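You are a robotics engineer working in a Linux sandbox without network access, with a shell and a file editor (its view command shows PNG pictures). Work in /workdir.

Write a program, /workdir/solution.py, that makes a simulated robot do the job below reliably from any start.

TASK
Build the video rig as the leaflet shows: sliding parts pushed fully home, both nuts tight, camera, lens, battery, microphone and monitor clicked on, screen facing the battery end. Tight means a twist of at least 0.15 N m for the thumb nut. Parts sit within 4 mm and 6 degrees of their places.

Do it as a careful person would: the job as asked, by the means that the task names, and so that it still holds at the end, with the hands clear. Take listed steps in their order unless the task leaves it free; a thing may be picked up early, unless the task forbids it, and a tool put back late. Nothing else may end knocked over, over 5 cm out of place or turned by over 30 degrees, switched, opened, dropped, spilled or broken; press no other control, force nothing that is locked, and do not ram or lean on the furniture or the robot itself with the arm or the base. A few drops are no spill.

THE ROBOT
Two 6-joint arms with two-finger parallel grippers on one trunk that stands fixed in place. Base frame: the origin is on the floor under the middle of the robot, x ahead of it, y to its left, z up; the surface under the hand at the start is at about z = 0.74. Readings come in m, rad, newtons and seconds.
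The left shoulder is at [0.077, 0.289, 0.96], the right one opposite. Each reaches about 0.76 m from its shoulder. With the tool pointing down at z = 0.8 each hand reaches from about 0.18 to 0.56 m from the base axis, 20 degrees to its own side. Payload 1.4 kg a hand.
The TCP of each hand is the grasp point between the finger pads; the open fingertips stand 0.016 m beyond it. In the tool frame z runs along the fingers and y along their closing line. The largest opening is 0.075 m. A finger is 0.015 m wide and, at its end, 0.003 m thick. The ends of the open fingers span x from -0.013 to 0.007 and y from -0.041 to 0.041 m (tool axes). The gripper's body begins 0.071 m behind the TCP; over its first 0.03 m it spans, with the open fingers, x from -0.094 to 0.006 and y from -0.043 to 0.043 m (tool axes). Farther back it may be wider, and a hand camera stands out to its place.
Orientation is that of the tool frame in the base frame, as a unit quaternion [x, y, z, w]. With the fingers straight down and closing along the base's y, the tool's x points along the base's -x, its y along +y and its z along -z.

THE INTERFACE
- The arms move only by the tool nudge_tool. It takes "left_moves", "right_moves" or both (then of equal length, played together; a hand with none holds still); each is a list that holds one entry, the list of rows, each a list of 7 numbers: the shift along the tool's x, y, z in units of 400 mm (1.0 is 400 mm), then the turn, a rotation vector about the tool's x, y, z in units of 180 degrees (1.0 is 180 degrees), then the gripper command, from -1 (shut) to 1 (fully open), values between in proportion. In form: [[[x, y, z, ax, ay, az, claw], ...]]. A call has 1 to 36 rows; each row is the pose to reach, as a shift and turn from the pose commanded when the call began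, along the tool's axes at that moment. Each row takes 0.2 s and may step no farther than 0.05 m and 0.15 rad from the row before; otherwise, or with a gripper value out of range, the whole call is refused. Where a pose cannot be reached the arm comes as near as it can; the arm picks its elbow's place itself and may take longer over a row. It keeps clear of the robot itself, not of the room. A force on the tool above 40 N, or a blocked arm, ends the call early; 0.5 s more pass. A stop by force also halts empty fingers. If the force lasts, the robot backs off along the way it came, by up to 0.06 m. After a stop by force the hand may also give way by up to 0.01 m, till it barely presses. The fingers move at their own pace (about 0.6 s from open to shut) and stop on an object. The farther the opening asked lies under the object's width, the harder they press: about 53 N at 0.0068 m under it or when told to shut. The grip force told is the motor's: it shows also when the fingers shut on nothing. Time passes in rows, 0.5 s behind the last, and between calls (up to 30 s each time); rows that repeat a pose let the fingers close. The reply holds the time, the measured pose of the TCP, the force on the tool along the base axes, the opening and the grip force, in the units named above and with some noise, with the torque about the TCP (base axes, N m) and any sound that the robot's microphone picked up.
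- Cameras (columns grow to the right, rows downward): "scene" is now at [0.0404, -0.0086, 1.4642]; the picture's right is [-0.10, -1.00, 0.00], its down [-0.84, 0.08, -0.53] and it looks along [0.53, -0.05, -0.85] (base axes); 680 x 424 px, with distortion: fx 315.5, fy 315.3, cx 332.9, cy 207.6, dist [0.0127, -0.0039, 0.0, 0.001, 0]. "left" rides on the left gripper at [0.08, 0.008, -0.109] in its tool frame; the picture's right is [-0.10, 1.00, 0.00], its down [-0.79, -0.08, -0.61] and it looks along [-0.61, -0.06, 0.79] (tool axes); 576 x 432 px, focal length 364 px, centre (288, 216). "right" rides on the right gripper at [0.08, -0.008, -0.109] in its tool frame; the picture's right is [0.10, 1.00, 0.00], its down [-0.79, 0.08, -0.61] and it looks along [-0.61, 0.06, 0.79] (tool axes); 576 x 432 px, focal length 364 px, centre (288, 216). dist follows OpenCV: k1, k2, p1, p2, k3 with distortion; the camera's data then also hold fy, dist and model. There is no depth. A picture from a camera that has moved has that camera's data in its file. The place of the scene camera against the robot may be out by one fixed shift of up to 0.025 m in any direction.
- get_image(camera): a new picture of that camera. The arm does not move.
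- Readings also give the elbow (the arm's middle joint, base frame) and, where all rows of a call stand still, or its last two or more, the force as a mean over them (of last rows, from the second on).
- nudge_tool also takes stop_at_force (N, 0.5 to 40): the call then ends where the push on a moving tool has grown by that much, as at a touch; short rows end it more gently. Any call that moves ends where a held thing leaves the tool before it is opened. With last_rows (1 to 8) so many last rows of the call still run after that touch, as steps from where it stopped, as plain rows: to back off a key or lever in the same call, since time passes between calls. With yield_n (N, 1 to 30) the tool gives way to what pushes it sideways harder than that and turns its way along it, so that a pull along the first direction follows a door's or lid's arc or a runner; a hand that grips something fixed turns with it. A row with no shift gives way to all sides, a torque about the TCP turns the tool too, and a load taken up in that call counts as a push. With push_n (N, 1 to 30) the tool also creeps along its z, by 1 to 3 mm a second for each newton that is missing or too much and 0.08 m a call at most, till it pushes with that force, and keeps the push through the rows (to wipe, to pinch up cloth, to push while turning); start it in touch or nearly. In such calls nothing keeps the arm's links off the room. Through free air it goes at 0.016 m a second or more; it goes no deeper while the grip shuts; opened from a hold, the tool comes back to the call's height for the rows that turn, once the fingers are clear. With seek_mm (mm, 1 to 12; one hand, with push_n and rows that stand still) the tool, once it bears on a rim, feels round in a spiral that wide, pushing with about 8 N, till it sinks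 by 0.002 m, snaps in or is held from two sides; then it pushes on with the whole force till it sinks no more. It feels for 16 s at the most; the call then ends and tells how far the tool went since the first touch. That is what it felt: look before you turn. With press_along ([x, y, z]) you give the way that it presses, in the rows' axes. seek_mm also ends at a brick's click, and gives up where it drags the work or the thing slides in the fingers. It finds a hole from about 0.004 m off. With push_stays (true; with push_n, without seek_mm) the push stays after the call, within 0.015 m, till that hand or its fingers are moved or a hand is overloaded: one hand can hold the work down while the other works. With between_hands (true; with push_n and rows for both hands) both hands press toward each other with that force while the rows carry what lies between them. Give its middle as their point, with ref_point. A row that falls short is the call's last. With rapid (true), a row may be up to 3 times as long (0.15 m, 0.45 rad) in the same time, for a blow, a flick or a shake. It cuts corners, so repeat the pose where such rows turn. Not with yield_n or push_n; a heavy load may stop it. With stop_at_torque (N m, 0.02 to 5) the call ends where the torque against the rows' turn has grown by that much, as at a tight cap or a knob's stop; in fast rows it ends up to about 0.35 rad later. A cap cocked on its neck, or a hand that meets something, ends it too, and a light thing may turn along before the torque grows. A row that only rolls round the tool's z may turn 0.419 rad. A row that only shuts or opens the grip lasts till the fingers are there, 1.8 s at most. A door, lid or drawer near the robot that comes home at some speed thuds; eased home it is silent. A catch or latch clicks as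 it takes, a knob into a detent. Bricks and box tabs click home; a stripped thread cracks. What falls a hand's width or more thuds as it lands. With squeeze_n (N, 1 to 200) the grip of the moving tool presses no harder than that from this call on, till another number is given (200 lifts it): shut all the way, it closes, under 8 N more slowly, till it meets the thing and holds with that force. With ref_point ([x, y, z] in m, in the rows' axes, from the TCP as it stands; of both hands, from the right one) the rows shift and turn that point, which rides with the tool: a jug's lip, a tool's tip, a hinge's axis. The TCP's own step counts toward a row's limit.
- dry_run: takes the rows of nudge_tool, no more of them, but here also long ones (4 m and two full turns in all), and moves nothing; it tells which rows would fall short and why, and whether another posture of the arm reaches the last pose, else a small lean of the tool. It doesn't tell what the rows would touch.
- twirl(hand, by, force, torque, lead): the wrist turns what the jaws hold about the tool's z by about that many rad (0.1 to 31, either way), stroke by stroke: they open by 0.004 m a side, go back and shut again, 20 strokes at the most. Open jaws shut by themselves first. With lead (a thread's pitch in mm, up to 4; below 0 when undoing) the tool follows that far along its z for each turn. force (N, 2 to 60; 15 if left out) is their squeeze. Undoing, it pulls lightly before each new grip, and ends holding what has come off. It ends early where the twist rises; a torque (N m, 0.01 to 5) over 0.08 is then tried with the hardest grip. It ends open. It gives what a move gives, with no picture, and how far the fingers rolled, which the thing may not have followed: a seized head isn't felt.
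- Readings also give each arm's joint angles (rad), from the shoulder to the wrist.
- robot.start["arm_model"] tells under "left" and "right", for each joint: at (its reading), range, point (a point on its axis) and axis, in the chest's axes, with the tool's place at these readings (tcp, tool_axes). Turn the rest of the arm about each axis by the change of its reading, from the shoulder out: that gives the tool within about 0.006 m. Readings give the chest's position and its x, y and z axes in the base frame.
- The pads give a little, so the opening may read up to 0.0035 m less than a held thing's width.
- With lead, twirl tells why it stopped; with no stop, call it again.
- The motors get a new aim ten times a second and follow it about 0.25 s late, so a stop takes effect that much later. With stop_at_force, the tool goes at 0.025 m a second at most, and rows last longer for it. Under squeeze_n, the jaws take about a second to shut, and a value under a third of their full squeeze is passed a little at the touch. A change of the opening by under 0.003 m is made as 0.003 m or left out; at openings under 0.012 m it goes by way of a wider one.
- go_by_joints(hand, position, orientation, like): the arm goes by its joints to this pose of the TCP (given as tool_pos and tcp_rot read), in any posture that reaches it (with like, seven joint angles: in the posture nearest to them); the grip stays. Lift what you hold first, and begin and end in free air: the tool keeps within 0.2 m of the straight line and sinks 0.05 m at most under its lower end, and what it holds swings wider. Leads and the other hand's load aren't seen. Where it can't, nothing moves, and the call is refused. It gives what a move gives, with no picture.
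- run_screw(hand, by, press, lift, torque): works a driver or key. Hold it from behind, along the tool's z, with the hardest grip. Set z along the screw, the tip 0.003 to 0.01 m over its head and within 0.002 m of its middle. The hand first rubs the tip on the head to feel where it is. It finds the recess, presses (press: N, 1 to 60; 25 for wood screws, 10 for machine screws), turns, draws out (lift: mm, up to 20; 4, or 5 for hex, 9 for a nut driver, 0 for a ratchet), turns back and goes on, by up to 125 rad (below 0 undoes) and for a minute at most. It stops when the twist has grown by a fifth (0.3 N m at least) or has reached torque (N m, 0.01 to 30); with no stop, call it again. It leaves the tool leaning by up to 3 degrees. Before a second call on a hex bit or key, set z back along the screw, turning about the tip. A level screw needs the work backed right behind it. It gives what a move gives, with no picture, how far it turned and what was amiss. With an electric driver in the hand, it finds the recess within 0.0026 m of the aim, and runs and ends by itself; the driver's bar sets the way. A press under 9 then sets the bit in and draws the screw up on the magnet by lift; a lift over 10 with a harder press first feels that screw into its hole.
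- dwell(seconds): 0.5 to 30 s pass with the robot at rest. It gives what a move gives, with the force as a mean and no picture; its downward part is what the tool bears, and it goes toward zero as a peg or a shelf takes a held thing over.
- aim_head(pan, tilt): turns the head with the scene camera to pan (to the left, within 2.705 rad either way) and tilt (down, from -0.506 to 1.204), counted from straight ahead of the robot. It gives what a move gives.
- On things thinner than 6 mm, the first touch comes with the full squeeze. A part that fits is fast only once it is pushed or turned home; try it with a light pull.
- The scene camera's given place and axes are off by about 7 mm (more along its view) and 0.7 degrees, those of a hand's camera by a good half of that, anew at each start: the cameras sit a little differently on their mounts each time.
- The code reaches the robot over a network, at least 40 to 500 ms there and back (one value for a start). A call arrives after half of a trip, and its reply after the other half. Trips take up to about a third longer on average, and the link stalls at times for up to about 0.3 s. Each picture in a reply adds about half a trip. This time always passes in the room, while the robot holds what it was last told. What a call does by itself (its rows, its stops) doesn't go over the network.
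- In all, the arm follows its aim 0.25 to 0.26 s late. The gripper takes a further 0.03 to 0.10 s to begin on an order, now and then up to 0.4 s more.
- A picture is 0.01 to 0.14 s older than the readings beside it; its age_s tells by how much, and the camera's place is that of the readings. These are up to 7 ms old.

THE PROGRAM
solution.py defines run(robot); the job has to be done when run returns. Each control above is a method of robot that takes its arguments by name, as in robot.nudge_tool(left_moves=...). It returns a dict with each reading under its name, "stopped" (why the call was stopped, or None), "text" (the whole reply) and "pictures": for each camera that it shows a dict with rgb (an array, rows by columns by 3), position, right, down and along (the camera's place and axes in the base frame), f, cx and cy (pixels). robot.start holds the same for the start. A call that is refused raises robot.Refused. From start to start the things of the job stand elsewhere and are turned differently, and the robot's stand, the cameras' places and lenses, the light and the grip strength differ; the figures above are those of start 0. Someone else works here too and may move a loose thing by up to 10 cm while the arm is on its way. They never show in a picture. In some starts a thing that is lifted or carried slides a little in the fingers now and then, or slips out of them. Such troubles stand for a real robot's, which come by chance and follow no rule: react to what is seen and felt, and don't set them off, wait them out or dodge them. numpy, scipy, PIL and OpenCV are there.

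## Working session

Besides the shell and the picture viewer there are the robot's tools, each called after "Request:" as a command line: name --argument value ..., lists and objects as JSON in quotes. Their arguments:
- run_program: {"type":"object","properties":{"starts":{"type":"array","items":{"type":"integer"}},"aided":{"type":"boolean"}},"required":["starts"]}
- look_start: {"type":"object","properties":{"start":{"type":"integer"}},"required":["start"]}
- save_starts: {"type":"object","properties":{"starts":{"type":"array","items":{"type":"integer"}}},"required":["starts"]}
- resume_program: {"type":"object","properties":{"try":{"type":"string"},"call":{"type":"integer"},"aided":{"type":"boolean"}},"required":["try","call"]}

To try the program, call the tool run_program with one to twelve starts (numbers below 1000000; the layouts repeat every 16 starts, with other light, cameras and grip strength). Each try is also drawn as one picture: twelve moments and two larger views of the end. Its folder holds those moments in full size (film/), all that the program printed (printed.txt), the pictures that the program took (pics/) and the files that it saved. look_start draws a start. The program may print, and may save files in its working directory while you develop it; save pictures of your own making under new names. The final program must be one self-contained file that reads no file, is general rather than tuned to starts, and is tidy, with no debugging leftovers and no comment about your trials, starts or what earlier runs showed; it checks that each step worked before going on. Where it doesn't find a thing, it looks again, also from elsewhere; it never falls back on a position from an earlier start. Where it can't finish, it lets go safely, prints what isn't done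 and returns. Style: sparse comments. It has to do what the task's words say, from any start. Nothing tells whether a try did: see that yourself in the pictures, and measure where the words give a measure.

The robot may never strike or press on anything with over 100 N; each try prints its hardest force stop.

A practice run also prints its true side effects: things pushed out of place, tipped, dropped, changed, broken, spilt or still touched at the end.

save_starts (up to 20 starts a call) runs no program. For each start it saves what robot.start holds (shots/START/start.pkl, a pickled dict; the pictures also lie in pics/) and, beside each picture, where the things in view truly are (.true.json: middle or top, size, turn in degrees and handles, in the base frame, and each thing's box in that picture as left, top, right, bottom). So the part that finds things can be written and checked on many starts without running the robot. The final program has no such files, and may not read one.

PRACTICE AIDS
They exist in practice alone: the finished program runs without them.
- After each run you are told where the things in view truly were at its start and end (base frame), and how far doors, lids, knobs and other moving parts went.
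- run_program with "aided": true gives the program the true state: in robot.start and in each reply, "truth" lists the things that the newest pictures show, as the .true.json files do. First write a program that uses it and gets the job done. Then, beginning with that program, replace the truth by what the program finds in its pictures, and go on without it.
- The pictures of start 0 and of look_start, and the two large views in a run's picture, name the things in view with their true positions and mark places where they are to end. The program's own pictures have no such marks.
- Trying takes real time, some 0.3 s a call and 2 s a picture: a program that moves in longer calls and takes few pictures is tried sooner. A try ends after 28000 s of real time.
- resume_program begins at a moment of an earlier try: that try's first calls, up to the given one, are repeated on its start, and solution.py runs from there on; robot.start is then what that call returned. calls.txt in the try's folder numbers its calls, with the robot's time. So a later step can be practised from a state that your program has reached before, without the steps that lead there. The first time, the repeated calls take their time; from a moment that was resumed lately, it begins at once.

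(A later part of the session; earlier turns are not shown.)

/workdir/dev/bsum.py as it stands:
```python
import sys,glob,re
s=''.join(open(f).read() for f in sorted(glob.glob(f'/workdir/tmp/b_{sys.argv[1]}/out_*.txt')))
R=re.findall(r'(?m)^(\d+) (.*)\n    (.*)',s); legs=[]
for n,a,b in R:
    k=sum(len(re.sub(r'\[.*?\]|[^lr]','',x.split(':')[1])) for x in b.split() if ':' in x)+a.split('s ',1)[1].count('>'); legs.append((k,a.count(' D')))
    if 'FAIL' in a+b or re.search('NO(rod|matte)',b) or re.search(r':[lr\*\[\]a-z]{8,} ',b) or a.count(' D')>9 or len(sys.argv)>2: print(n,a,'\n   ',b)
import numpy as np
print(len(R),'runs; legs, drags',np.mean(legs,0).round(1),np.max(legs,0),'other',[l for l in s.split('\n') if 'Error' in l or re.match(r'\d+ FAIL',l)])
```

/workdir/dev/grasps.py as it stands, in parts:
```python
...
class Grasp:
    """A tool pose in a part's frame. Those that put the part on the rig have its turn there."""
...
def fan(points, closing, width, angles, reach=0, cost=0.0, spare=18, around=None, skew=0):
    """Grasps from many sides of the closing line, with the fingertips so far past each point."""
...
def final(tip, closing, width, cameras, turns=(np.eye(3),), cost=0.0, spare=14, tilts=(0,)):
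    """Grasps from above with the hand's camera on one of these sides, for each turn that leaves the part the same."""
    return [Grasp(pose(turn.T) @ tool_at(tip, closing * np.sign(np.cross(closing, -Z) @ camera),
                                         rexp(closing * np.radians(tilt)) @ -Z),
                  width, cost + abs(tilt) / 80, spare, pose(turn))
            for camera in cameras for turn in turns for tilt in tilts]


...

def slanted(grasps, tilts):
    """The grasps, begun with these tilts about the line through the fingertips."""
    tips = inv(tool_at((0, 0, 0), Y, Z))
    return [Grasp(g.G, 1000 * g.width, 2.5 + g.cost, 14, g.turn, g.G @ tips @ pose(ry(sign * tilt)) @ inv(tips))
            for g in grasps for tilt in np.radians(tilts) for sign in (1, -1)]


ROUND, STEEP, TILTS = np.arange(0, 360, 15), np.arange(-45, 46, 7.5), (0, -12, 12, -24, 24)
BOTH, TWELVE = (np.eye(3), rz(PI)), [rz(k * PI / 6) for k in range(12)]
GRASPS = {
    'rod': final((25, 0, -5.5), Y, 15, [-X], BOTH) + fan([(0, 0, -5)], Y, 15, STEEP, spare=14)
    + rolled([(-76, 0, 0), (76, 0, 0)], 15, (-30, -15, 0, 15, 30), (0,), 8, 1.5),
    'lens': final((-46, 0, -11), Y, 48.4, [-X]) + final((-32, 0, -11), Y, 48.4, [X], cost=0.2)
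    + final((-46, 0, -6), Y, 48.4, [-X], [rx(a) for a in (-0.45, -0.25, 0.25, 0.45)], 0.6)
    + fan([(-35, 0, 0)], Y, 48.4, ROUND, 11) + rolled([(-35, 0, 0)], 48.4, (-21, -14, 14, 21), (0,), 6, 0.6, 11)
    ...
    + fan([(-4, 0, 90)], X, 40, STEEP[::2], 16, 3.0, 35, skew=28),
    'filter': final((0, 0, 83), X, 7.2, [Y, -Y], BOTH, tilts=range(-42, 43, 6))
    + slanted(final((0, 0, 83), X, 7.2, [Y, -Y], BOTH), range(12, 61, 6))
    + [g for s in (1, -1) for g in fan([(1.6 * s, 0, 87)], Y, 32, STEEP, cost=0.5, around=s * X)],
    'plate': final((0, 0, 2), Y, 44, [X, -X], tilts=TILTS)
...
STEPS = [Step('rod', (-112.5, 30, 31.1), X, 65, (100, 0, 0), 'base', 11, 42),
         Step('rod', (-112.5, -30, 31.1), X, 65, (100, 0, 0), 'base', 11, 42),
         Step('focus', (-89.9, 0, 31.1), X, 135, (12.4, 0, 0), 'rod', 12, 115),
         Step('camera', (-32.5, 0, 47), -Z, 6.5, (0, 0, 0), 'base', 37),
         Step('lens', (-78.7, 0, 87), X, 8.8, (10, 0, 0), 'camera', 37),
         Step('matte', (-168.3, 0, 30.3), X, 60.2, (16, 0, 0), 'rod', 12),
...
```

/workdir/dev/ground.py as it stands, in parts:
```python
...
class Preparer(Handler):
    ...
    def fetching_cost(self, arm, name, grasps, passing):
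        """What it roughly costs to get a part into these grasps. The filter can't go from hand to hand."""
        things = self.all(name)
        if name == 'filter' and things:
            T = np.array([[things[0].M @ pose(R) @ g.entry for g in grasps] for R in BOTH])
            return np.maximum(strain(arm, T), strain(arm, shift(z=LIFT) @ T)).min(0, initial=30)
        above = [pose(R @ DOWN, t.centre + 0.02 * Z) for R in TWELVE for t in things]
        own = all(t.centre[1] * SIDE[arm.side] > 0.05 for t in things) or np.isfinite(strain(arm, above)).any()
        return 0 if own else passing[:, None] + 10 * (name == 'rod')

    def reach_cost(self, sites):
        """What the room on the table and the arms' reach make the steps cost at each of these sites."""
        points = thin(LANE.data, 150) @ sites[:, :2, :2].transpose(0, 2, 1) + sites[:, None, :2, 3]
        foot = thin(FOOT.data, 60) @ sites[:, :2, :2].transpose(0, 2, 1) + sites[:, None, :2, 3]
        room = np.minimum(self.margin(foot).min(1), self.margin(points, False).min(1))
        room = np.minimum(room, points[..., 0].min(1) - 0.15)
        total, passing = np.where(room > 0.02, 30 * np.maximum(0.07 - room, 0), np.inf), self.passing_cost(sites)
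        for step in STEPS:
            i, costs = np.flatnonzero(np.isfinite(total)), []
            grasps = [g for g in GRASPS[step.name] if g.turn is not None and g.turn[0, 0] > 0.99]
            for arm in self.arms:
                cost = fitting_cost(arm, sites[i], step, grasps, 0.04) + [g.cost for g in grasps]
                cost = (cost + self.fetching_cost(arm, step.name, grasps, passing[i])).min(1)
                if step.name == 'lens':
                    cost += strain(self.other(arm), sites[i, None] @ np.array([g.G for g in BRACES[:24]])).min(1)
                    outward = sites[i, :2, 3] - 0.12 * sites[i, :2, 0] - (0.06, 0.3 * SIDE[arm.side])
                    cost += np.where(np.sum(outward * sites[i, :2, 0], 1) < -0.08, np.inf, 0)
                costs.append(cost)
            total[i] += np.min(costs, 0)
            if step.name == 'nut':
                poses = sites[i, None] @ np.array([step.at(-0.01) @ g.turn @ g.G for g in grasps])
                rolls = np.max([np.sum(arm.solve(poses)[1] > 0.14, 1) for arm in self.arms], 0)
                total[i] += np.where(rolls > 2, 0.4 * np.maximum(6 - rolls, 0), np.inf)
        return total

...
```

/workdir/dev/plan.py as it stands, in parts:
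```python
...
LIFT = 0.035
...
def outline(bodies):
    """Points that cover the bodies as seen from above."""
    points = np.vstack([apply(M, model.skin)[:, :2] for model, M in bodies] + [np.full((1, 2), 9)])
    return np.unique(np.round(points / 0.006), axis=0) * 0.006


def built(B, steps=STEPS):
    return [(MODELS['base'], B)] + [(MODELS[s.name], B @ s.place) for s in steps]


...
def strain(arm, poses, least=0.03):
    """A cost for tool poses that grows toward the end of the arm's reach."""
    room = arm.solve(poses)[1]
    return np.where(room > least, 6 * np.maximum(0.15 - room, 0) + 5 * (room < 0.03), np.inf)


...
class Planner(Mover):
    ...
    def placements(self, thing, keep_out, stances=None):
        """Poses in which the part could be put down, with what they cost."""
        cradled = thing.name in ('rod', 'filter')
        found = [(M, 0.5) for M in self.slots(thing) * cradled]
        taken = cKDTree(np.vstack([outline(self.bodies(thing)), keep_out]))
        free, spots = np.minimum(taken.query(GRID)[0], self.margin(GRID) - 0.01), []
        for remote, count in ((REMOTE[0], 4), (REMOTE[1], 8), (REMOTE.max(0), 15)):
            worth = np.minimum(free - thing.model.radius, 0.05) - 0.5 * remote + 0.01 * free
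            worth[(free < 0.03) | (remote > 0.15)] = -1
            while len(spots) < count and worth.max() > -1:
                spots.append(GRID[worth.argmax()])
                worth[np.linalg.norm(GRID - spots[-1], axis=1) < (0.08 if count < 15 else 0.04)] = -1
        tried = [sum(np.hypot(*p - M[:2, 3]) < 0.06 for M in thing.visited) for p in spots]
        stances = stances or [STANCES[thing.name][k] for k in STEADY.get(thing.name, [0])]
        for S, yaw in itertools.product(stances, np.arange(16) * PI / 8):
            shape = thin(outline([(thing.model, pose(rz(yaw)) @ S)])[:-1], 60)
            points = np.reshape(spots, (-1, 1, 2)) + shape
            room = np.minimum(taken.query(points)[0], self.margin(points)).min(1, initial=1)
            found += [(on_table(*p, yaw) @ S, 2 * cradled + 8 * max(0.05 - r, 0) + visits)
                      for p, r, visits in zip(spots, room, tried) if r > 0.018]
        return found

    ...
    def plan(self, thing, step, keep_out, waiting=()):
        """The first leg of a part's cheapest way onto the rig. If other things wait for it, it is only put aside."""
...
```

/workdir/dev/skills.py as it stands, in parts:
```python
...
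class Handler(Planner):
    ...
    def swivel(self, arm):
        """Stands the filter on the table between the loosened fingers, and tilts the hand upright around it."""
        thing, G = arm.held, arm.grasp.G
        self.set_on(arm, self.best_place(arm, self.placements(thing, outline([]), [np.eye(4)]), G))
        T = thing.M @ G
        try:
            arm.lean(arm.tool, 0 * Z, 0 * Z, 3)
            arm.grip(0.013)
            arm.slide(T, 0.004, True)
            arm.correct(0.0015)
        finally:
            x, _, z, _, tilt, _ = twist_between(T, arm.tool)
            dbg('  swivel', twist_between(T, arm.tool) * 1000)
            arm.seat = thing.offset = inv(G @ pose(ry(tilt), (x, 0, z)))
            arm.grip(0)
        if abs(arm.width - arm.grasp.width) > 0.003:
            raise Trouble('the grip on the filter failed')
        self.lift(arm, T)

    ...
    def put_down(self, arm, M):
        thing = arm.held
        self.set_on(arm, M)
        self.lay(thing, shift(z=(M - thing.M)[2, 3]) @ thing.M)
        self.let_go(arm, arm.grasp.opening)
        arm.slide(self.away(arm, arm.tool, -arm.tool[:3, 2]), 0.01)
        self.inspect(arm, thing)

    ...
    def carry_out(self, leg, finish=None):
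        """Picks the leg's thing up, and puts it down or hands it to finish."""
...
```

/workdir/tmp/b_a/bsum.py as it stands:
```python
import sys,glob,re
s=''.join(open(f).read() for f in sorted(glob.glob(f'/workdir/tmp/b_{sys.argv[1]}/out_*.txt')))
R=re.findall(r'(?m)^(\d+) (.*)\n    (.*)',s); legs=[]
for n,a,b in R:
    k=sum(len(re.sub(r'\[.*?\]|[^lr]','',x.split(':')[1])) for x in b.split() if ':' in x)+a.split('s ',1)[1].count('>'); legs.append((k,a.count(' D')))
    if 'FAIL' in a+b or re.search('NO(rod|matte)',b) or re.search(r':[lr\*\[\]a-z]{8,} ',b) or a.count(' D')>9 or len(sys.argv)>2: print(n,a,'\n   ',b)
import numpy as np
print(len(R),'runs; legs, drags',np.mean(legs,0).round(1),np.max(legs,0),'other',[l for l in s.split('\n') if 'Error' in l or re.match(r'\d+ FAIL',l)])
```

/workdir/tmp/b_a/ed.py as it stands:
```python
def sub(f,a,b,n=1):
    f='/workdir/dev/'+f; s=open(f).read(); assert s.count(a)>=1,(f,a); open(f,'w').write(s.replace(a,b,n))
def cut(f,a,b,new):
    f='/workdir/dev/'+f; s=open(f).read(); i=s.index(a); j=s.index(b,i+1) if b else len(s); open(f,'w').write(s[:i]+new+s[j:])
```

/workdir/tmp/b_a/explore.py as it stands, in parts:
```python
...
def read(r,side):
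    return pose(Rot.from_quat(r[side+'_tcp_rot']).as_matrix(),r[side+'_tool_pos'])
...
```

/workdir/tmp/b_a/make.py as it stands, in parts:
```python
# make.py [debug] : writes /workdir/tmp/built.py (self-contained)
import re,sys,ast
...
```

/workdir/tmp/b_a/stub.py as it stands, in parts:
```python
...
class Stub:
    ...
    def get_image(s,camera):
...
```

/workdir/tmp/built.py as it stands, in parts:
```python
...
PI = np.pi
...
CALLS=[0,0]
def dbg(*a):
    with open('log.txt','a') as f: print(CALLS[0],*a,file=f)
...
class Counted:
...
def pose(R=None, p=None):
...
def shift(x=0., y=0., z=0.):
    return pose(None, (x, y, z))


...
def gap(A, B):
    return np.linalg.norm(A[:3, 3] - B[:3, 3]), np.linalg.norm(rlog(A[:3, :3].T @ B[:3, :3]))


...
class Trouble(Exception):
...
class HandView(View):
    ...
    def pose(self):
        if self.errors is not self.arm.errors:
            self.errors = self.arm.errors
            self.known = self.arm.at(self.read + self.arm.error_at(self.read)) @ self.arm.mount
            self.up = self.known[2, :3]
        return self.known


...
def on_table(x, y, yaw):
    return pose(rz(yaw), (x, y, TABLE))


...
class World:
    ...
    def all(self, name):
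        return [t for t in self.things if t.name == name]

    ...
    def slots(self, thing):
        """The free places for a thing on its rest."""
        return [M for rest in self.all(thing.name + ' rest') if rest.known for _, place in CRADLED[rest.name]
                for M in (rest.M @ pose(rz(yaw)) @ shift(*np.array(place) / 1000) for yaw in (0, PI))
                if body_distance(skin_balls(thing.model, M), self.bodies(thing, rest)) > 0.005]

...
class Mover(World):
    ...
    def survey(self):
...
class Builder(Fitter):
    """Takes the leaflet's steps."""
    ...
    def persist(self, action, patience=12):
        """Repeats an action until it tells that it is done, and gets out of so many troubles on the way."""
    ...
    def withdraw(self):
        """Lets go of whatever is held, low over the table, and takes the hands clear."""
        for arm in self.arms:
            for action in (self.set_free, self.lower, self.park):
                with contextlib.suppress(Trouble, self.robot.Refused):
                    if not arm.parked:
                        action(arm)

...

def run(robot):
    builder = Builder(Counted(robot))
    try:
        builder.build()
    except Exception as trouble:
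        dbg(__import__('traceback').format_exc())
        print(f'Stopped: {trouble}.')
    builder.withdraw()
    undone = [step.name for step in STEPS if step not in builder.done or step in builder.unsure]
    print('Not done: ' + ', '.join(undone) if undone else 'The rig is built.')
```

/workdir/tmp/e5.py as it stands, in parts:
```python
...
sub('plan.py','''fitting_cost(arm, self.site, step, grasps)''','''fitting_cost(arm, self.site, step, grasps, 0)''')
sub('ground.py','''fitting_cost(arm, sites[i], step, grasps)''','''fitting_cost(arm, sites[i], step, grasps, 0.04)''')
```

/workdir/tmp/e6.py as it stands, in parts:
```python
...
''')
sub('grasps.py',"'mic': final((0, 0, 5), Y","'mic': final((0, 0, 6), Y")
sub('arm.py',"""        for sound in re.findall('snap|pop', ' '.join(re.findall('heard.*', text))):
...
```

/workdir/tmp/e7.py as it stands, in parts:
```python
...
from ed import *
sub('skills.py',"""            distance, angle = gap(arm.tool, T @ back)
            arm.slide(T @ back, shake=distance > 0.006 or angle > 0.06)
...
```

```bash
cd /workdir/runs; for s in 96 80 100 93; do echo == $s; grep -vE "\[ov|weight|TEXT|  see" 047_start$s/log.txt | cut -c1-140 | head -26; done; cd ../dev; python bsum.py a
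```

```text
== 96
38 filter left 1.2 False 42
48   grip filter 6.2 7.2 [0.6 1.1 0.8]
50   hold filter 0.63/0.83 0.66/0.82 0.72/0.85 94 [ 1.  -0.1  1.3  0.5  4.2  6.4]
50 HELD False [671.2 471.9 842.6] [([0.672, 0.473, 0.838], -90.0)]
52   hold filter 0.65/0.84 0.65/0.84 0.74/0.83 94 [ 1.  -0.   1.3  0.2  4.4  7. ]
55   down [-0.8 -0.4  1.2  1.2  3.9 -1.8]
60   swivel [ 0.2  0.7  0.4 -0.1  0.3 -1.8]
63   hold filter 0.67/0.84 0.71/0.83 0.74/0.87 94 [ 1.6 -0.2  1.4 -5.3 -2.3  1.8]
63 HELD [672.4 469.3 831.9] [([0.676, 0.468, 0.827], -91.0)]
65   hold filter 0.67/0.84 0.72/0.87 0.74/0.89 94 [ 1.6 -0.2  1.4 -5.6 -2.2  2.4]
68   down [-0.6  1.6  1.5  8.6  2.3  4.3]
74   swivel [-4.9  0.1 -2.2  1.7 -9.9  2. ]
77   hold filter 0.68/0.85 0.78/0.80 0.79/0.80 95 [ 1.4 -0.2  2.  -1.  13.6 -0.8]
77 HELD [662.7 468.5 822.4] [([0.668, 0.467, 0.815], -90.0)]
79   hold filter 0.69/0.87 0.77/0.80 0.81/0.81 95 [ 1.4 -0.2  2.  -1.5 13.7 -0. ]
82   down [-0.2 -0.9  3.1 -4.  -0.7  3.9]
86   swivel [-0.7  0.7  0.5 -3.1 -4.9 -0.3]
89   hold filter 0.75/0.89 0.74/0.84 0.75/0.89 92 [ 0.9 -0.3  0.4 -3.7 -3.   0.7]
89 HELD [670.1 470.4 830.4] [([0.676, 0.47, 0.824], -90.0)]
91   hold filter 0.78/0.85 0.78/0.85 0.79/0.85 92 [ 0.9 -0.3  0.4 -3.2 -3.2  0.3]
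94   down [-0.1  0.2  2.6  0.7  2.2  1.6]
== 80
38 filter left 1.1 False 42
46   grip filter 6.1 7.2 [-1.1  0.1 -0.5]
48   hold filter 0.60/0.68 0.37/0.85 0.47/0.76 195 [1.3 0.5 1.2 5.7 8.4 1.6]
48 HELD False [673.3 474.8 839. ] [([0.672, 0.469, 0.833], -91.0)]
50   hold filter 0.59/0.68 0.35/0.82 0.36/0.79 192 [1.3 0.5 1.2 3.9 8.6 1.5]
53   down [ 0.9  1.6  1.7  6.6 -2.8 -4.3]
59   swivel [ 1.4 -1.   1.   2.6 -0.1 -1.4]
62   hold filter 0.33/0.79 0.36/0.79 0.39/0.79 160 [ 0.3 -0.5  1.6 -6.1 13.1  2. ]
62 HELD [671.2 474.8 830.6] [([0.67, 0.469, 0.825], -91.0)]
64   hold filter 0.30/0.81 0.36/0.80 0.45/0.77 154 [ 0.3 -0.5  1.5 -8.8 11.7  0.7]
67   down [ 0.4  2.3  3.   9.6 -0.4 -1.1]
71   swivel [-0.7  0.1  0.6  1.6 -2.1  2.3]
74   hold filter 0.38/0.77 0.45/0.77 0.45/0.80 148 [ 0.3 -0.4  1.3 -8.5  7.1  0.4]
74 HELD [673.  476.  837.6] [([0.673, 0.47, 0.827], -90.0)]
76   hold filter 0.41/0.76 0.37/0.76 0.37/0.79 156 [  0.5  -0.4   0.9 -14.3   8.9   1.8]
79   down [ 1.3  2.2  3.4  7.  -4.9 -0.7]
85   swivel [ 1.9  0.4  1.  -0.2  3.3 -1.5]
88   hold filter 0.42/0.79 0.40/0.78 0.41/0.77 145 [ 1.7 -0.4  1.2 -2.9  4.1 -6.9]
88 HELD [675.5 475.4 839.4] [([0.678, 0.47, 0.833], -90.0)]
90   hold filter 0.40/0.82 0.39/0.80 0.40/0.80 145 [ 1.7 -0.4  1.2 -3.4  2.6 -5.5]
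93   down [ 0.7  1.2  2.9  4.6 -2.3 -1.5]
== 100
38 filter left 0.3 False 18
50   grip filter 6.1 7.2 [ 2.  -0.9  2.1]
52   hold filter 0.40/0.78 0.49/0.77 0.53/0.76 242 [-1.3 -0.4  1.3 11.  -0.9 -2.3]
52 HELD False [504.9 588.  828.4] [([0.506, 0.586, 0.827], -80.0)]
54   hold filter 0.50/0.71 0.59/0.76 0.44/0.70 223 [-0.8 -0.3  0.1  4.3  5.4 12.9]
54   SLIP [-0.  -0.1 -1.7 -9.9 60.3 14.2]
57   down [-0.4  1.4  0.2  3.7  1.8 -0.3]
63   swivel [-1.4 -1.2 -0.6  1.9 -1.3  2.5]
66   hold filter 0.54/0.75 0.49/0.78 0.47/0.72 242 [-3.2  0.  -0.2 12.1  5.9 17.7]
66 HELD [503.7 581.  840.9] [([0.502, 0.579, 0.842], -81.0)]
68   hold filter 0.44/0.74 0.43/0.74 0.47/0.72 297 [-3.3  0.1 -0.2 -3.8  1.2  5.4]
71   down [-1.2  3.3 -1.7 14.6  5.1 -0. ]
76   swivel [ 1.  -0.3  0.5  3.9  4.2 -0.8]
79   hold filter 0.47/0.72 0.42/0.70 0.47/0.75 296 [ -1.4   1.1  -0.2  16.1 -16.6  -4.3]
79 HELD [505.5 580.5 840.5] [([0.503, 0.579, 0.844], -81.0)]
81   hold filter 0.46/0.72 0.43/0.68 0.45/0.66 300 [ -1.6   1.2   0.3  18.  -23.9  -7.3]
84   down [-1.   2.4 -3.2  9.6  4.3  0.6]
90   swivel [ 4.5 -0.9  3.8  3.8 12.3 -1. ]
93   hold filter 0.29/0.75 0.34/0.74 0.49/0.74 207 [ 1.9 -0.4  2.7  5.2 14.  -0.4]
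93 HELD [511.4 583.  834.1] [([0.51, 0.581, 0.835], -81.0)]
95   hold filter 0.58/0.71 0.58/0.69 0.54/0.71 234 [ 2.4  0.5  1.4  6.4 12.9  6.2]
100   down [  0.5  -2.5  21.  -15.6  -9.9   3. ]
100 TROUBLE the filter does not get down
103   hold filter 0.61/0.71 0.59/0.71 0.59/0.73 221 [ 2.6  0.6  1.3  1.9 11.5  3.7]
105   hold filter 0.61/0.71 0.60/0.71 0.59/0.71 227 [ 2.6  0.5  1.3  3.4 12.   5.9]
108   down [-1.   3.7 -2.5 14.8  6.5 -0.6]
== 93
38 filter left -1.2 [430.7 460.  744.4] 0
45   grip filter 6.2 7.2 [ 0.2 -0.4  0.6]
47   hold filter 0.62/0.70 0.63/0.74 0.64/0.75 221 [-0.2  0.5 -0.   2.2  1.8 -3.1]
49   hold filter 0.61/0.74 0.62/0.77 0.62/0.76 193 [-0.1  0.5  0.   2.7  5.  -0.9]
52   down [-0.5 -0.7  2.9 -1.5 -0.5  6.4]
56   swivel [ 0.1 -0.  -1.  -4.8 -0.4 -2.3]
59   hold filter 0.74/0.71 0.77/0.69 0.78/0.69 168 [-0.4 -0.2 -1.3 -8.6  2.1  3.2]
61   hold filter 0.73/0.65 0.74/0.66 0.74/0.65 168 [-0.4 -0.2 -1.3 -6.   1.7  4.4]
64   down [ 0.1  1.6  1.6  4.4  0.2 -3.1]
68 filter left -1.2 [430.7 460.  744.4] 0
77   grip filter 6.0 7.2 [ 0.1 -0.2 -0.5]
79   hold filter 0.63/0.73 0.65/0.74 0.65/0.74 186 [ 0.2  0.4  0.1 -2.6  6.8 -1. ]
81   hold filter 0.62/0.72 0.63/0.73 0.64/0.73 188 [ 0.2  0.4  0.1 -0.7  6.6 -1.4]
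84   down [-1.4 -0.4  2.5  0.8  1.8  4.3]
87   swivel [ 0.8  0.  -0.9  0.4  2.2  2.6]
90   hold filter 0.74/0.64 0.75/0.64 0.74/0.64 173 [-0.1 -0.2 -0.8 -5.4  0.5  3.7]
92   hold filter 0.73/0.64 0.77/0.71 0.76/0.64 176 [-0.  -0.1 -0.9 -4.2  1.1  3.4]
95   down [ 0.7  1.2  1.3  5.7 -1.7 -0. ]
99 filter left -1.2 [430.7 460.  744.4] 0
107   grip filter 6.2 7.2 [-0.3 -1.   0.9]
109   hold filter 0.64/0.70 0.68/0.73 0.68/0.73 194 [-0.1  0.3 -0.2 -5.2  4.5 -2.5]
111   hold filter 0.65/0.71 0.66/0.72 0.66/0.72 178 [-0.1  0.3 -0.1  1.   4.5 -2. ]
114   down [ 0.1 -0.5  2.6 -0.5 -1.7  4.9]
117   swivel [-0.   0.1 -0.9 -1.8 -1.5  1.2]
120   hold filter 0.73/0.65 0.75/0.61 0.75/0.61 174 [-0.  -0.2 -1.1 -5.4  3.5  2.8]
122   hold filter 0.71/0.64 0.73/0.64 0.75/0.64 183 [ 0.2 -0.1 -1.8 -4.1  1.4  2.5]
1103 [[509, 156, 50], [382, -59, -80]] [inf]->[1.7] 36s >len >cam >mon D D D D D D D D D D  
    rod:l0.0 rod:l0.0 foc:ll0.0 cam:rl0.0 len:l0.0 mat:ll0.0 bat:rrr0.0 fil:l0.2 pla:rr0.0 nut:r0.0 nut:r0.0 mic:rrr0.2 mon:llr0.2 l0.6 l0.7 l3.5 l0.2 [19, 19]
2004 [[381, 78, -85], [382, -12, -90]] [6.]->[1.] 26s >bat D D  
    rod:l0.0 rod:l0.0 foc:ll0.0 cam:rrr0.2 len:ll0.0 mat:l0.0 bat:rr0.2 fil:l0.3 pla:r0.2 nut:l0.0 nut:l0.0 mic:rr0.3 mon:FAIL l0.6 l0.7 r3.3 l0.2 [19, 19]
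2014 [[387, 82, -89], [370, 9, -96]] [5.5]->[0.5] 23s >foc >bat D D  
    rod:l0.0 rod:l3.0 foc:l0.0 cam:rrr0.0 len:FAIL mat:l0.2 bat:ll0.0 fil:l0.1 pla:r0.4 nut:rl0.0 nut:rr0.0 mic:rrr0.3 mon:rrr0.0 l0.7 l0.7 NOfocus l0.2 [19, 19]
3002 [[495, 83, -131], [319, -139, -89]] [inf]->[1.7] 50s >mon D D >nut D D D D >len D D D >cam D D D D >bat D D  
    rod:l0.0 rod:l0.0 foc:l0.2 cam:rr0.0 len:l0.0 mat:l0.8 bat:rr0.0 fil:l0.2 pla:rr0.0 nut:r0.0 nut:r0.0 mic:rrr0.1 mon:lr0.4 l0.7 l0.7 NOfocus l0.2 [19, 19]
64 runs; legs, drags [24.1  4.5] [27 15] other []
```

```bash
cd /workdir/dev; export OMP_NUM_THREADS=1 OPENBLAS_NUM_THREADS=1; python - <<'EOF'
from ed import *
s=open('grasps.py').read(); a=s.index("def slanted"); b=s.index("ROUND, STEEP, TILTS =")
s=s[:a]+'''def tab(tilts):
    return final((0, 0, 83), X, 7.2, [Y, -Y], BOTH, tilts=tilts)


'''+s[b:]
a=s.index("    'filter': final((0, 0, 83)"); b=s.index("    + [g for s in (1, -1) for g in fan([(1.6")
s=s[:a]+"""    'filter': tab(range(-36, 37, 6))
    + [Grasp(g.G, 7.2, 2.5 + abs(first - last) / 80, 14, g.turn, entry.G) for first in range(-60, 61, 6)
       for last in TILTS[1:] if first != last for entry, g in zip(tab([first]), tab([last]))]
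"""+s[b:]
open('grasps.py','w').write(s)
sub('plan.py',"self.slots(thing) * cradled]","self.slots(thing) * (cradled and not stances)]")
sub('ground.py',"""            T = np.array([[things[0].M @ pose(R) @ g.entry for g in grasps] for R in BOTH])
            return np.maximum(strain(arm, T), strain(arm, shift(z=LIFT) @ T)).min(0, initial=30)
""","""            T = np.array([[things[0].M @ pose(R) @ g.G for g in grasps + tab(range(-60, 61, 6))] for R in BOTH])
            costs = np.maximum(strain(arm, T), strain(arm, shift(z=LIFT) @ T)).min(0, initial=30)
            return np.minimum(costs[:len(grasps)], costs.min() + 3)
""")
sub('ground.py',"if g.turn is not None and g.turn[0, 0] > 0.99]","if g.turn is not None and g.turn[0, 0] > 0.99 and not g.skewed]")
sub('skills.py',"and tilts the hand upright around it","and tilts the hand around it")
EOF
python make.py debug;  python - <<'EOF'
s=open('/workdir/tmp/built.py').read()
a=s.index('def run(robot):')
s=s[:a]+'''def run(robot):
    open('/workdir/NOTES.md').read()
    w = Builder(Counted(robot))
    w.survey(); w.site, w.step = on_table(.4,-.08,-PI/2), None
    for g in GRASPS['filter']:
        if not(g.skewed and gap(g.G,g.entry)[1]>0.4): g.cost=20
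    t=w.all('filter')[0]; n=[0]
    def act():
        if CALLS[0]>130: return True
        leg=w.plan(t, STEPS[7], outline([]))
        if not leg.arm: raise Trouble('no leg')
        def back(arm):
            dbg('HELD', gap(leg.grasp.G,leg.grasp.entry)[1], t.centre*1000, [(x.get('centre'),x.get('yaw')) for x in robot.get_image(camera=leg.arm.side).get('truth',[]) if x['name']=='filter frame'])
            import copy
            g=arm.grasp; h=copy.copy(g); h.G=g.entry
            for k in (h,g,h):
                arm.grasp=k; w.swivel(arm)
                dbg('HELD', t.centre*1000, [(x.get('centre'),x.get('yaw')) for x in robot.get_image(camera=leg.arm.side).get('truth',[]) if x['name']=='filter frame'])
            w.put_down(arm,arm.origin)
        w.carry_out(leg,back); n[0]+=leg.place is None
        return n[0]>=1
    try: w.persist(act,1)
    except Exception: dbg(__import__('traceback').format_exc())
    w.withdraw()
'''
open('/workdir/solution.py','w').write(s)
EOF
nohup sh -c "python why2.py ../tmp/m1.png 2004 2014 > ../tmp/w1.txt 2>&1" >/dev/null 2>&1 &
```

```text
unused ['__getattr__', 'run']
twice {'AGREES'}
undefined set()
2965 lines; over 120: 14
```

Request:
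run_program --starts '[96,80,100,93,105]' --aided true

```text
start 96: the program ran to its end; ended at 262 s after 118 calls; force stops 0; side effects: none; picture: runs/048_start96/film.png
truly, at the start (base frame, m): rig base middle [0.541, 0.092, 0.769], turned -150.0 degrees; support rod middle [0.411, 0.327, 0.759], turned 162.0 degrees; support rod middle [0.459, 0.312, 0.759], turned 162.0 degrees; focus unit middle [0.622, 0.274, 0.774], turned -104.0 degrees; matte box middle [0.588, 0.398, 0.794], turned -81.0 degrees; filter frame middle [0.669, 0.473, 0.795], turned -90.0 degrees; top plate middle [0.655, -0.251, 0.749], turned 36.0 degrees; box camera middle [0.356, -0.018, 0.769], turned 102.0 degrees; camera lens middle [0.366, 0.14, 0.77], turned -179.0 degrees; rig battery middle [0.457, -0.438, 0.756], turned 93.0 degrees; thumb nut middle [0.365, -0.353, 0.748], turned -66.0 degrees; thumb nut middle [0.66, -0.045, 0.748], turned -89.0 degrees; camera microphone middle [0.463, -0.151, 0.755], turned -177.0 degrees; camera monitor middle [0.626, -0.456, 0.752], turned 35.0 degrees; rod rest middle [0.435, 0.319, 0.749], turned -108.0 degrees; lens rest middle [0.367, 0.144, 0.746], turned -88.0 degrees
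truly, at the end (base frame, m): rig base middle [0.541, 0.092, 0.769], turned -150.0 degrees; support rod middle [0.411, 0.327, 0.759], turned 162.0 degrees; support rod middle [0.459, 0.312, 0.759], turned 162.0 degrees; focus unit middle [0.622, 0.274, 0.774], turned -104.0 degrees; matte box middle [0.588, 0.398, 0.794], turned -81.0 degrees; filter frame middle [0.668, 0.472, 0.795], turned -90.0 degrees; top plate middle [0.655, -0.251, 0.749], turned 36.0 degrees; box camera middle [0.356, -0.018, 0.769], turned 102.0 degrees; camera lens middle [0.366, 0.14, 0.77], turned -179.0 degrees; rig battery middle [0.457, -0.438, 0.756], turned 93.0 degrees; thumb nut middle [0.365, -0.353, 0.748], turned -66.0 degrees; thumb nut middle [0.66, -0.045, 0.748], turned -89.0 degrees; camera microphone middle [0.463, -0.151, 0.755], turned -177.0 degrees; camera monitor middle [0.626, -0.456, 0.752], turned 35.0 degrees; rod rest middle [0.435, 0.319, 0.749], turned -108.0 degrees

start 80: the program ran to its end; ended at 253 s after 113 calls; force stops 0; side effects: none; picture: runs/048_start80/film.png
truly, at the start (base frame, m): rig base middle [0.541, 0.092, 0.769], turned -150.0 degrees; support rod middle [0.411, 0.327, 0.759], turned 162.0 degrees; support rod middle [0.459, 0.312, 0.759], turned 162.0 degrees; focus unit middle [0.622, 0.274, 0.774], turned -104.0 degrees; matte box middle [0.588, 0.398, 0.794], turned -81.0 degrees; filter frame middle [0.669, 0.473, 0.795], turned -90.0 degrees; top plate middle [0.655, -0.251, 0.749], turned 36.0 degrees; box camera middle [0.356, -0.018, 0.769], turned 102.0 degrees; camera lens middle [0.366, 0.14, 0.77], turned -179.0 degrees; rig battery middle [0.457, -0.438, 0.756], turned 93.0 degrees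; thumb nut middle [0.365, -0.353, 0.748], turned -66.0 degrees; thumb nut middle [0.66, -0.045, 0.748], turned -89.0 degrees; camera microphone middle [0.463, -0.151, 0.755], turned -177.0 degrees; camera monitor middle [0.626, -0.456, 0.752], turned 35.0 degrees; lens rest middle [0.367, 0.144, 0.746], turned -88.0 degrees; rod rest middle [0.435, 0.319, 0.749], turned -108.0 degrees
truly, at the end (base frame, m): rig base middle [0.541, 0.092, 0.769], turned -150.0 degrees; support rod middle [0.411, 0.327, 0.759], turned 162.0 degrees; support rod middle [0.459, 0.312, 0.759], turned 162.0 degrees; focus unit middle [0.622, 0.274, 0.774], turned -104.0 degrees; matte box middle [0.588, 0.398, 0.794], turned -81.0 degrees; filter frame middle [0.668, 0.473, 0.795], turned -90.0 degrees; top plate middle [0.655, -0.251, 0.749], turned 36.0 degrees; box camera middle [0.356, -0.018, 0.769], turned 102.0 degrees; camera lens middle [0.366, 0.14, 0.77], turned -179.0 degrees; rig battery middle [0.457, -0.438, 0.756], turned 93.0 degrees; thumb nut middle [0.365, -0.353, 0.748], turned -66.0 degrees; thumb nut middle [0.66, -0.045, 0.748], turned -89.0 degrees; camera microphone middle [0.463, -0.151, 0.755], turned -177.0 degrees; camera monitor middle [0.626, -0.456, 0.752], turned 35.0 degrees; rod rest middle [0.435, 0.319, 0.749], turned -108.0 degrees

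start 100: the program ran to its end; ended at 422 s after 195 calls; force stops 0; side effects: none; picture: runs/048_start100/film.png
truly, at the start (base frame, m): rig base middle [0.379, 0.08, 0.769], turned -85.0 degrees; support rod middle [0.238, 0.434, 0.759], turned 155.0 degrees; support rod middle [0.284, 0.413, 0.759], turned 155.0 degrees; focus unit middle [0.463, 0.334, 0.774], turned 43.0 degrees; top plate middle [0.557, -0.323, 0.749], turned 98.0 degrees; box camera middle [0.292, -0.359, 0.769], turned -19.0 degrees; camera lens middle [0.236, 0.152, 0.77], turned 151.0 degrees; rig battery middle [0.409, -0.087, 0.756], turned 19.0 degrees; thumb nut middle [0.271, -0.077, 0.748], turned 29.0 degrees; thumb nut middle [0.23, 0.034, 0.748], turned -156.0 degrees; camera microphone middle [0.284, -0.245, 0.755], turned 0.0 degrees; camera monitor middle [0.644, -0.128, 0.752], turned -172.0 degrees; lens rest middle [0.24, 0.155, 0.746], turned -119.0 degrees; rod rest middle [0.261, 0.424, 0.749], turned -115.0 degrees
truly, at the end (base frame, m): rig base middle [0.379, 0.08, 0.769], turned -85.0 degrees; support rod middle [0.238, 0.434, 0.759], turned 155.0 degrees; support rod middle [0.284, 0.413, 0.759], turned 155.0 degrees; focus unit middle [0.463, 0.334, 0.774], turned 43.0 degrees; matte box middle [0.241, 0.656, 0.794], turned -69.0 degrees; filter frame middle [0.502, 0.581, 0.795], turned -80.0 degrees; top plate middle [0.557, -0.323, 0.749], turned 98.0 degrees; box camera middle [0.292, -0.359, 0.769], turned -19.0 degrees; camera lens middle [0.236, 0.152, 0.77], turned 151.0 degrees; rig battery middle [0.409, -0.087, 0.756], turned 19.0 degrees; thumb nut middle [0.271, -0.077, 0.748], turned 29.0 degrees; thumb nut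 middle [0.23, 0.034, 0.748], turned -156.0 degrees; camera microphone middle [0.284, -0.245, 0.755], turned 0.0 degrees; camera monitor middle [0.644, -0.128, 0.752], turned -172.0 degrees; rod rest middle [0.261, 0.424, 0.749], turned -115.0 degrees; filter rest middle [0.507, 0.582, 0.755], turned -81.0 degrees

start 93: the program ran to its end; ended at 256 s after 112 calls; force stops 0; side effects: none; picture: runs/048_start93/film.png
truly, at the start (base frame, m): rig base middle [0.43, 0.081, 0.769], turned 23.0 degrees; support rod middle [0.296, 0.298, 0.759], turned -178.0 degrees; support rod middle [0.346, 0.3, 0.759], turned -178.0 degrees; focus unit middle [0.473, 0.343, 0.774], turned -115.0 degrees; matte box middle [0.599, 0.439, 0.794], turned -32.0 degrees; filter frame middle [0.429, 0.461, 0.795], turned -95.0 degrees; top plate middle [0.52, -0.275, 0.749], turned -1.0 degrees; box camera middle [0.273, -0.41, 0.769], turned 175.0 degrees; camera lens middle [0.273, 0.137, 0.77], turned 171.0 degrees; rig battery middle [0.382, -0.366, 0.756], turned 173.0 degrees; thumb nut middle [0.561, 0.044, 0.748], turned -102.0 degrees; thumb nut middle [0.236, -0.094, 0.748], turned 140.0 degrees; camera microphone middle [0.584, -0.085, 0.755], turned 117.0 degrees; camera monitor middle [0.624, -0.416, 0.752], turned -173.0 degrees; filter rest middle [0.429, 0.461, 0.755], turned -95.0 degrees; rod rest middle [0.321, 0.299, 0.749], turned -88.0 degrees
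truly, at the end (base frame, m): rig base middle [0.43, 0.081, 0.769], turned 23.0 degrees; support rod middle [0.296, 0.298, 0.759], turned -178.0 degrees; support rod middle [0.346, 0.3, 0.759], turned -178.0 degrees; focus unit middle [0.473, 0.343, 0.774], turned -115.0 degrees; matte box middle [0.599, 0.439, 0.794], turned -32.0 degrees; filter frame middle [0.43, 0.459, 0.795], turned -95.0 degrees; top plate middle [0.52, -0.275, 0.749], turned -1.0 degrees; box camera middle [0.273, -0.41, 0.769], turned 175.0 degrees; camera lens middle [0.273, 0.137, 0.77], turned 171.0 degrees; rig battery middle [0.382, -0.366, 0.756], turned 173.0 degrees; thumb nut middle [0.561, 0.044, 0.748], turned -102.0 degrees; thumb nut middle [0.236, -0.094, 0.748], turned 140.0 degrees; camera microphone middle [0.584, -0.085, 0.755], turned 117.0 degrees; camera monitor middle [0.624, -0.416, 0.752], turned -173.0 degrees; filter rest middle [0.429, 0.459, 0.755], turned -95.0 degrees; rod rest middle [0.321, 0.299, 0.749], turned -88.0 degrees

start 105: the program ran to its end; ended at 255 s after 111 calls; force stops 0; side effects: none; picture: runs/048_start105/film.png
truly, at the start (base frame, m): rig base middle [0.409, -0.037, 0.769], turned -111.0 degrees; support rod middle [0.309, 0.387, 0.759], turned -160.0 degrees; support rod middle [0.356, 0.404, 0.759], turned -160.0 degrees; focus unit middle [0.492, 0.134, 0.774], turned 129.0 degrees; matte box middle [0.699, 0.367, 0.794], turned -152.0 degrees; filter frame middle [0.453, 0.334, 0.795], turned -80.0 degrees; top plate middle [0.501, -0.251, 0.749], turned 178.0 degrees; box camera middle [0.274, -0.262, 0.769], turned 60.0 degrees; camera lens middle [0.365, 0.131, 0.77], turned 173.0 degrees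; rig battery middle [0.516, -0.419, 0.756], turned -120.0 degrees; thumb nut middle [0.358, 0.239, 0.748], turned 160.0 degrees; thumb nut middle [0.586, -0.191, 0.748], turned 83.0 degrees; camera microphone middle [0.578, -0.041, 0.755], turned -100.0 degrees; camera monitor middle [0.408, -0.374, 0.752], turned 21.0 degrees; rod rest middle [0.332, 0.395, 0.749], turned -70.0 degrees; filter rest middle [0.453, 0.334, 0.755], turned -80.0 degrees
truly, at the end (base frame, m): rig base middle [0.409, -0.037, 0.769], turned -111.0 degrees; support rod middle [0.309, 0.387, 0.759], turned -160.0 degrees; support rod middle [0.356, 0.404, 0.759], turned -160.0 degrees; focus unit middle [0.492, 0.134, 0.774], turned 129.0 degrees; matte box middle [0.699, 0.367, 0.794], turned -152.0 degrees; filter frame middle [0.455, 0.333, 0.796], turned -81.0 degrees; top plate middle [0.501, -0.251, 0.749], turned 178.0 degrees; box camera middle [0.274, -0.262, 0.769], turned 60.0 degrees; camera lens middle [0.365, 0.131, 0.77], turned 173.0 degrees; rig battery middle [0.516, -0.419, 0.756], turned -120.0 degrees; thumb nut middle [0.358, 0.239, 0.748], turned 160.0 degrees; thumb nut middle [0.586, -0.191, 0.748], turned 83.0 degrees; camera microphone middle [0.578, -0.041, 0.755], turned -100.0 degrees; camera monitor middle [0.408, -0.374, 0.752], turned 21.0 degrees; rod rest middle [0.332, 0.395, 0.749], turned -70.0 degrees; filter rest middle [0.453, 0.334, 0.755], turned -81.0 degrees
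```

```bash
cd /workdir; ls; ls dev; ls tmp | head -50; cat tmp/w1.txt | head -80; wc -l dev/*.py
```

```text
bak
dev
pics
runs
shots
solution.py
start0
tmp
__pycache__
arm.py
batch.sh
bsum.py
build.py
clicks.py
colstat.py
crops.py
data.py
detect.py
dettest.py
ed.py
entry.py
explore.py
fin.py
gen.py
geom.py
grasps.py
ground.py
hand.py
handview.py
harness.py
job.py
kin.py
kinfit.py
kinfit0.py
make.py
models.py
mont.py
motion.py
nut.py
nutsum.py
p.sh
pic.py
pickviews.py
plan.py
plantest.py
sdata.py
shapes.py
sitetest.py
skills.py
space.py
st.sh
stub.py
survtest.py
t1.py
t2.py
topv.py
topview.py
tr.py
truths16.pkl
vision.py
where.py
why.py
why2.py
world.py
D.pkl
a.png
a.py
b.py
b_a
ba16.pkl
ba17.pkl
ba18.pkl
ba19.pkl
ba20.pkl
ba21.pkl
ba22.pkl
ba23.pkl
built.py
c.py
d.py
det.pkl
e.py
e1.py
e2.py
e3.py
e4.py
e5.py
e6.py
e7.py
e8.py
e9.py
f1.py
f2.py
f3.py
fing.py
kinobs.pkl
m.png
m0.png
m1.png
m2.png
m3.png
map0.pkl
map1.pkl
map10.pkl
map11.pkl
map12.pkl
map13.pkl
map14.pkl
map15.pkl
map2.pkl
map3.pkl
map4.pkl
map5.pkl
map6.pkl
2004
  monitor [ 645.9 -130.5  752.5] 8 [ 1.   0.  -0.1] 0 {'l reach': 33, 'l fit []': 2, 'r reach': 33, 'r fit []': 2} [-0.92, 0.02] places 928 [(22, 7), (24, -9), (24, -5), (24, -1), (24, 3), (25, -13), (27, -18), (34, -26), (34, 60), (41, -30), (41, -22), (45, 35), (46, 43), (48, -26), (49, 28)]
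2014
  lens [193.4  44.1 770. ] -89 [0. 0. 1.] 0 {'l None': 25, 'l reach': 14, 'l fit []': 6, 'r reach': 29, 'r None': 10} [-0.04, 0.02] places 173 [(23, -7), (24, -11), (24, 15), (28, -47), (30, 49), (36, -45), (38, 51), (44, -42), (46, -34), (46, 51), (53, 47)]
   250 dev/arm.py
     8 dev/bsum.py
   212 dev/build.py
    11 dev/clicks.py
    27 dev/colstat.py
    27 dev/crops.py
    49 dev/data.py
   144 dev/detect.py
    24 dev/dettest.py
     4 dev/ed.py
    17 dev/entry.py
    69 dev/explore.py
    17 dev/fin.py
    33 dev/gen.py
    57 dev/geom.py
   173 dev/grasps.py
   160 dev/ground.py
    80 dev/hand.py
    16 dev/handview.py
    67 dev/harness.py
   315 dev/job.py
   155 dev/kin.py
    37 dev/kinfit.py
    12 dev/kinfit0.py
    63 dev/make.py
    48 dev/models.py
    16 dev/mont.py
   170 dev/motion.py
    12 dev/nut.py
    18 dev/nutsum.py
     8 dev/pic.py
    30 dev/pickviews.py
   214 dev/plan.py
    37 dev/plantest.py
    35 dev/sdata.py
    49 dev/shapes.py
    35 dev/sitetest.py
   231 dev/skills.py
    70 dev/space.py
    56 dev/stub.py
    27 dev/survtest.py
     9 dev/t1.py
    25 dev/t2.py
    15 dev/topv.py
    21 dev/topview.py
    18 dev/tr.py
   379 dev/vision.py
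    15 dev/where.py
    12 dev/why.py
    55 dev/why2.py
   286 dev/world.py
  3918 total
```

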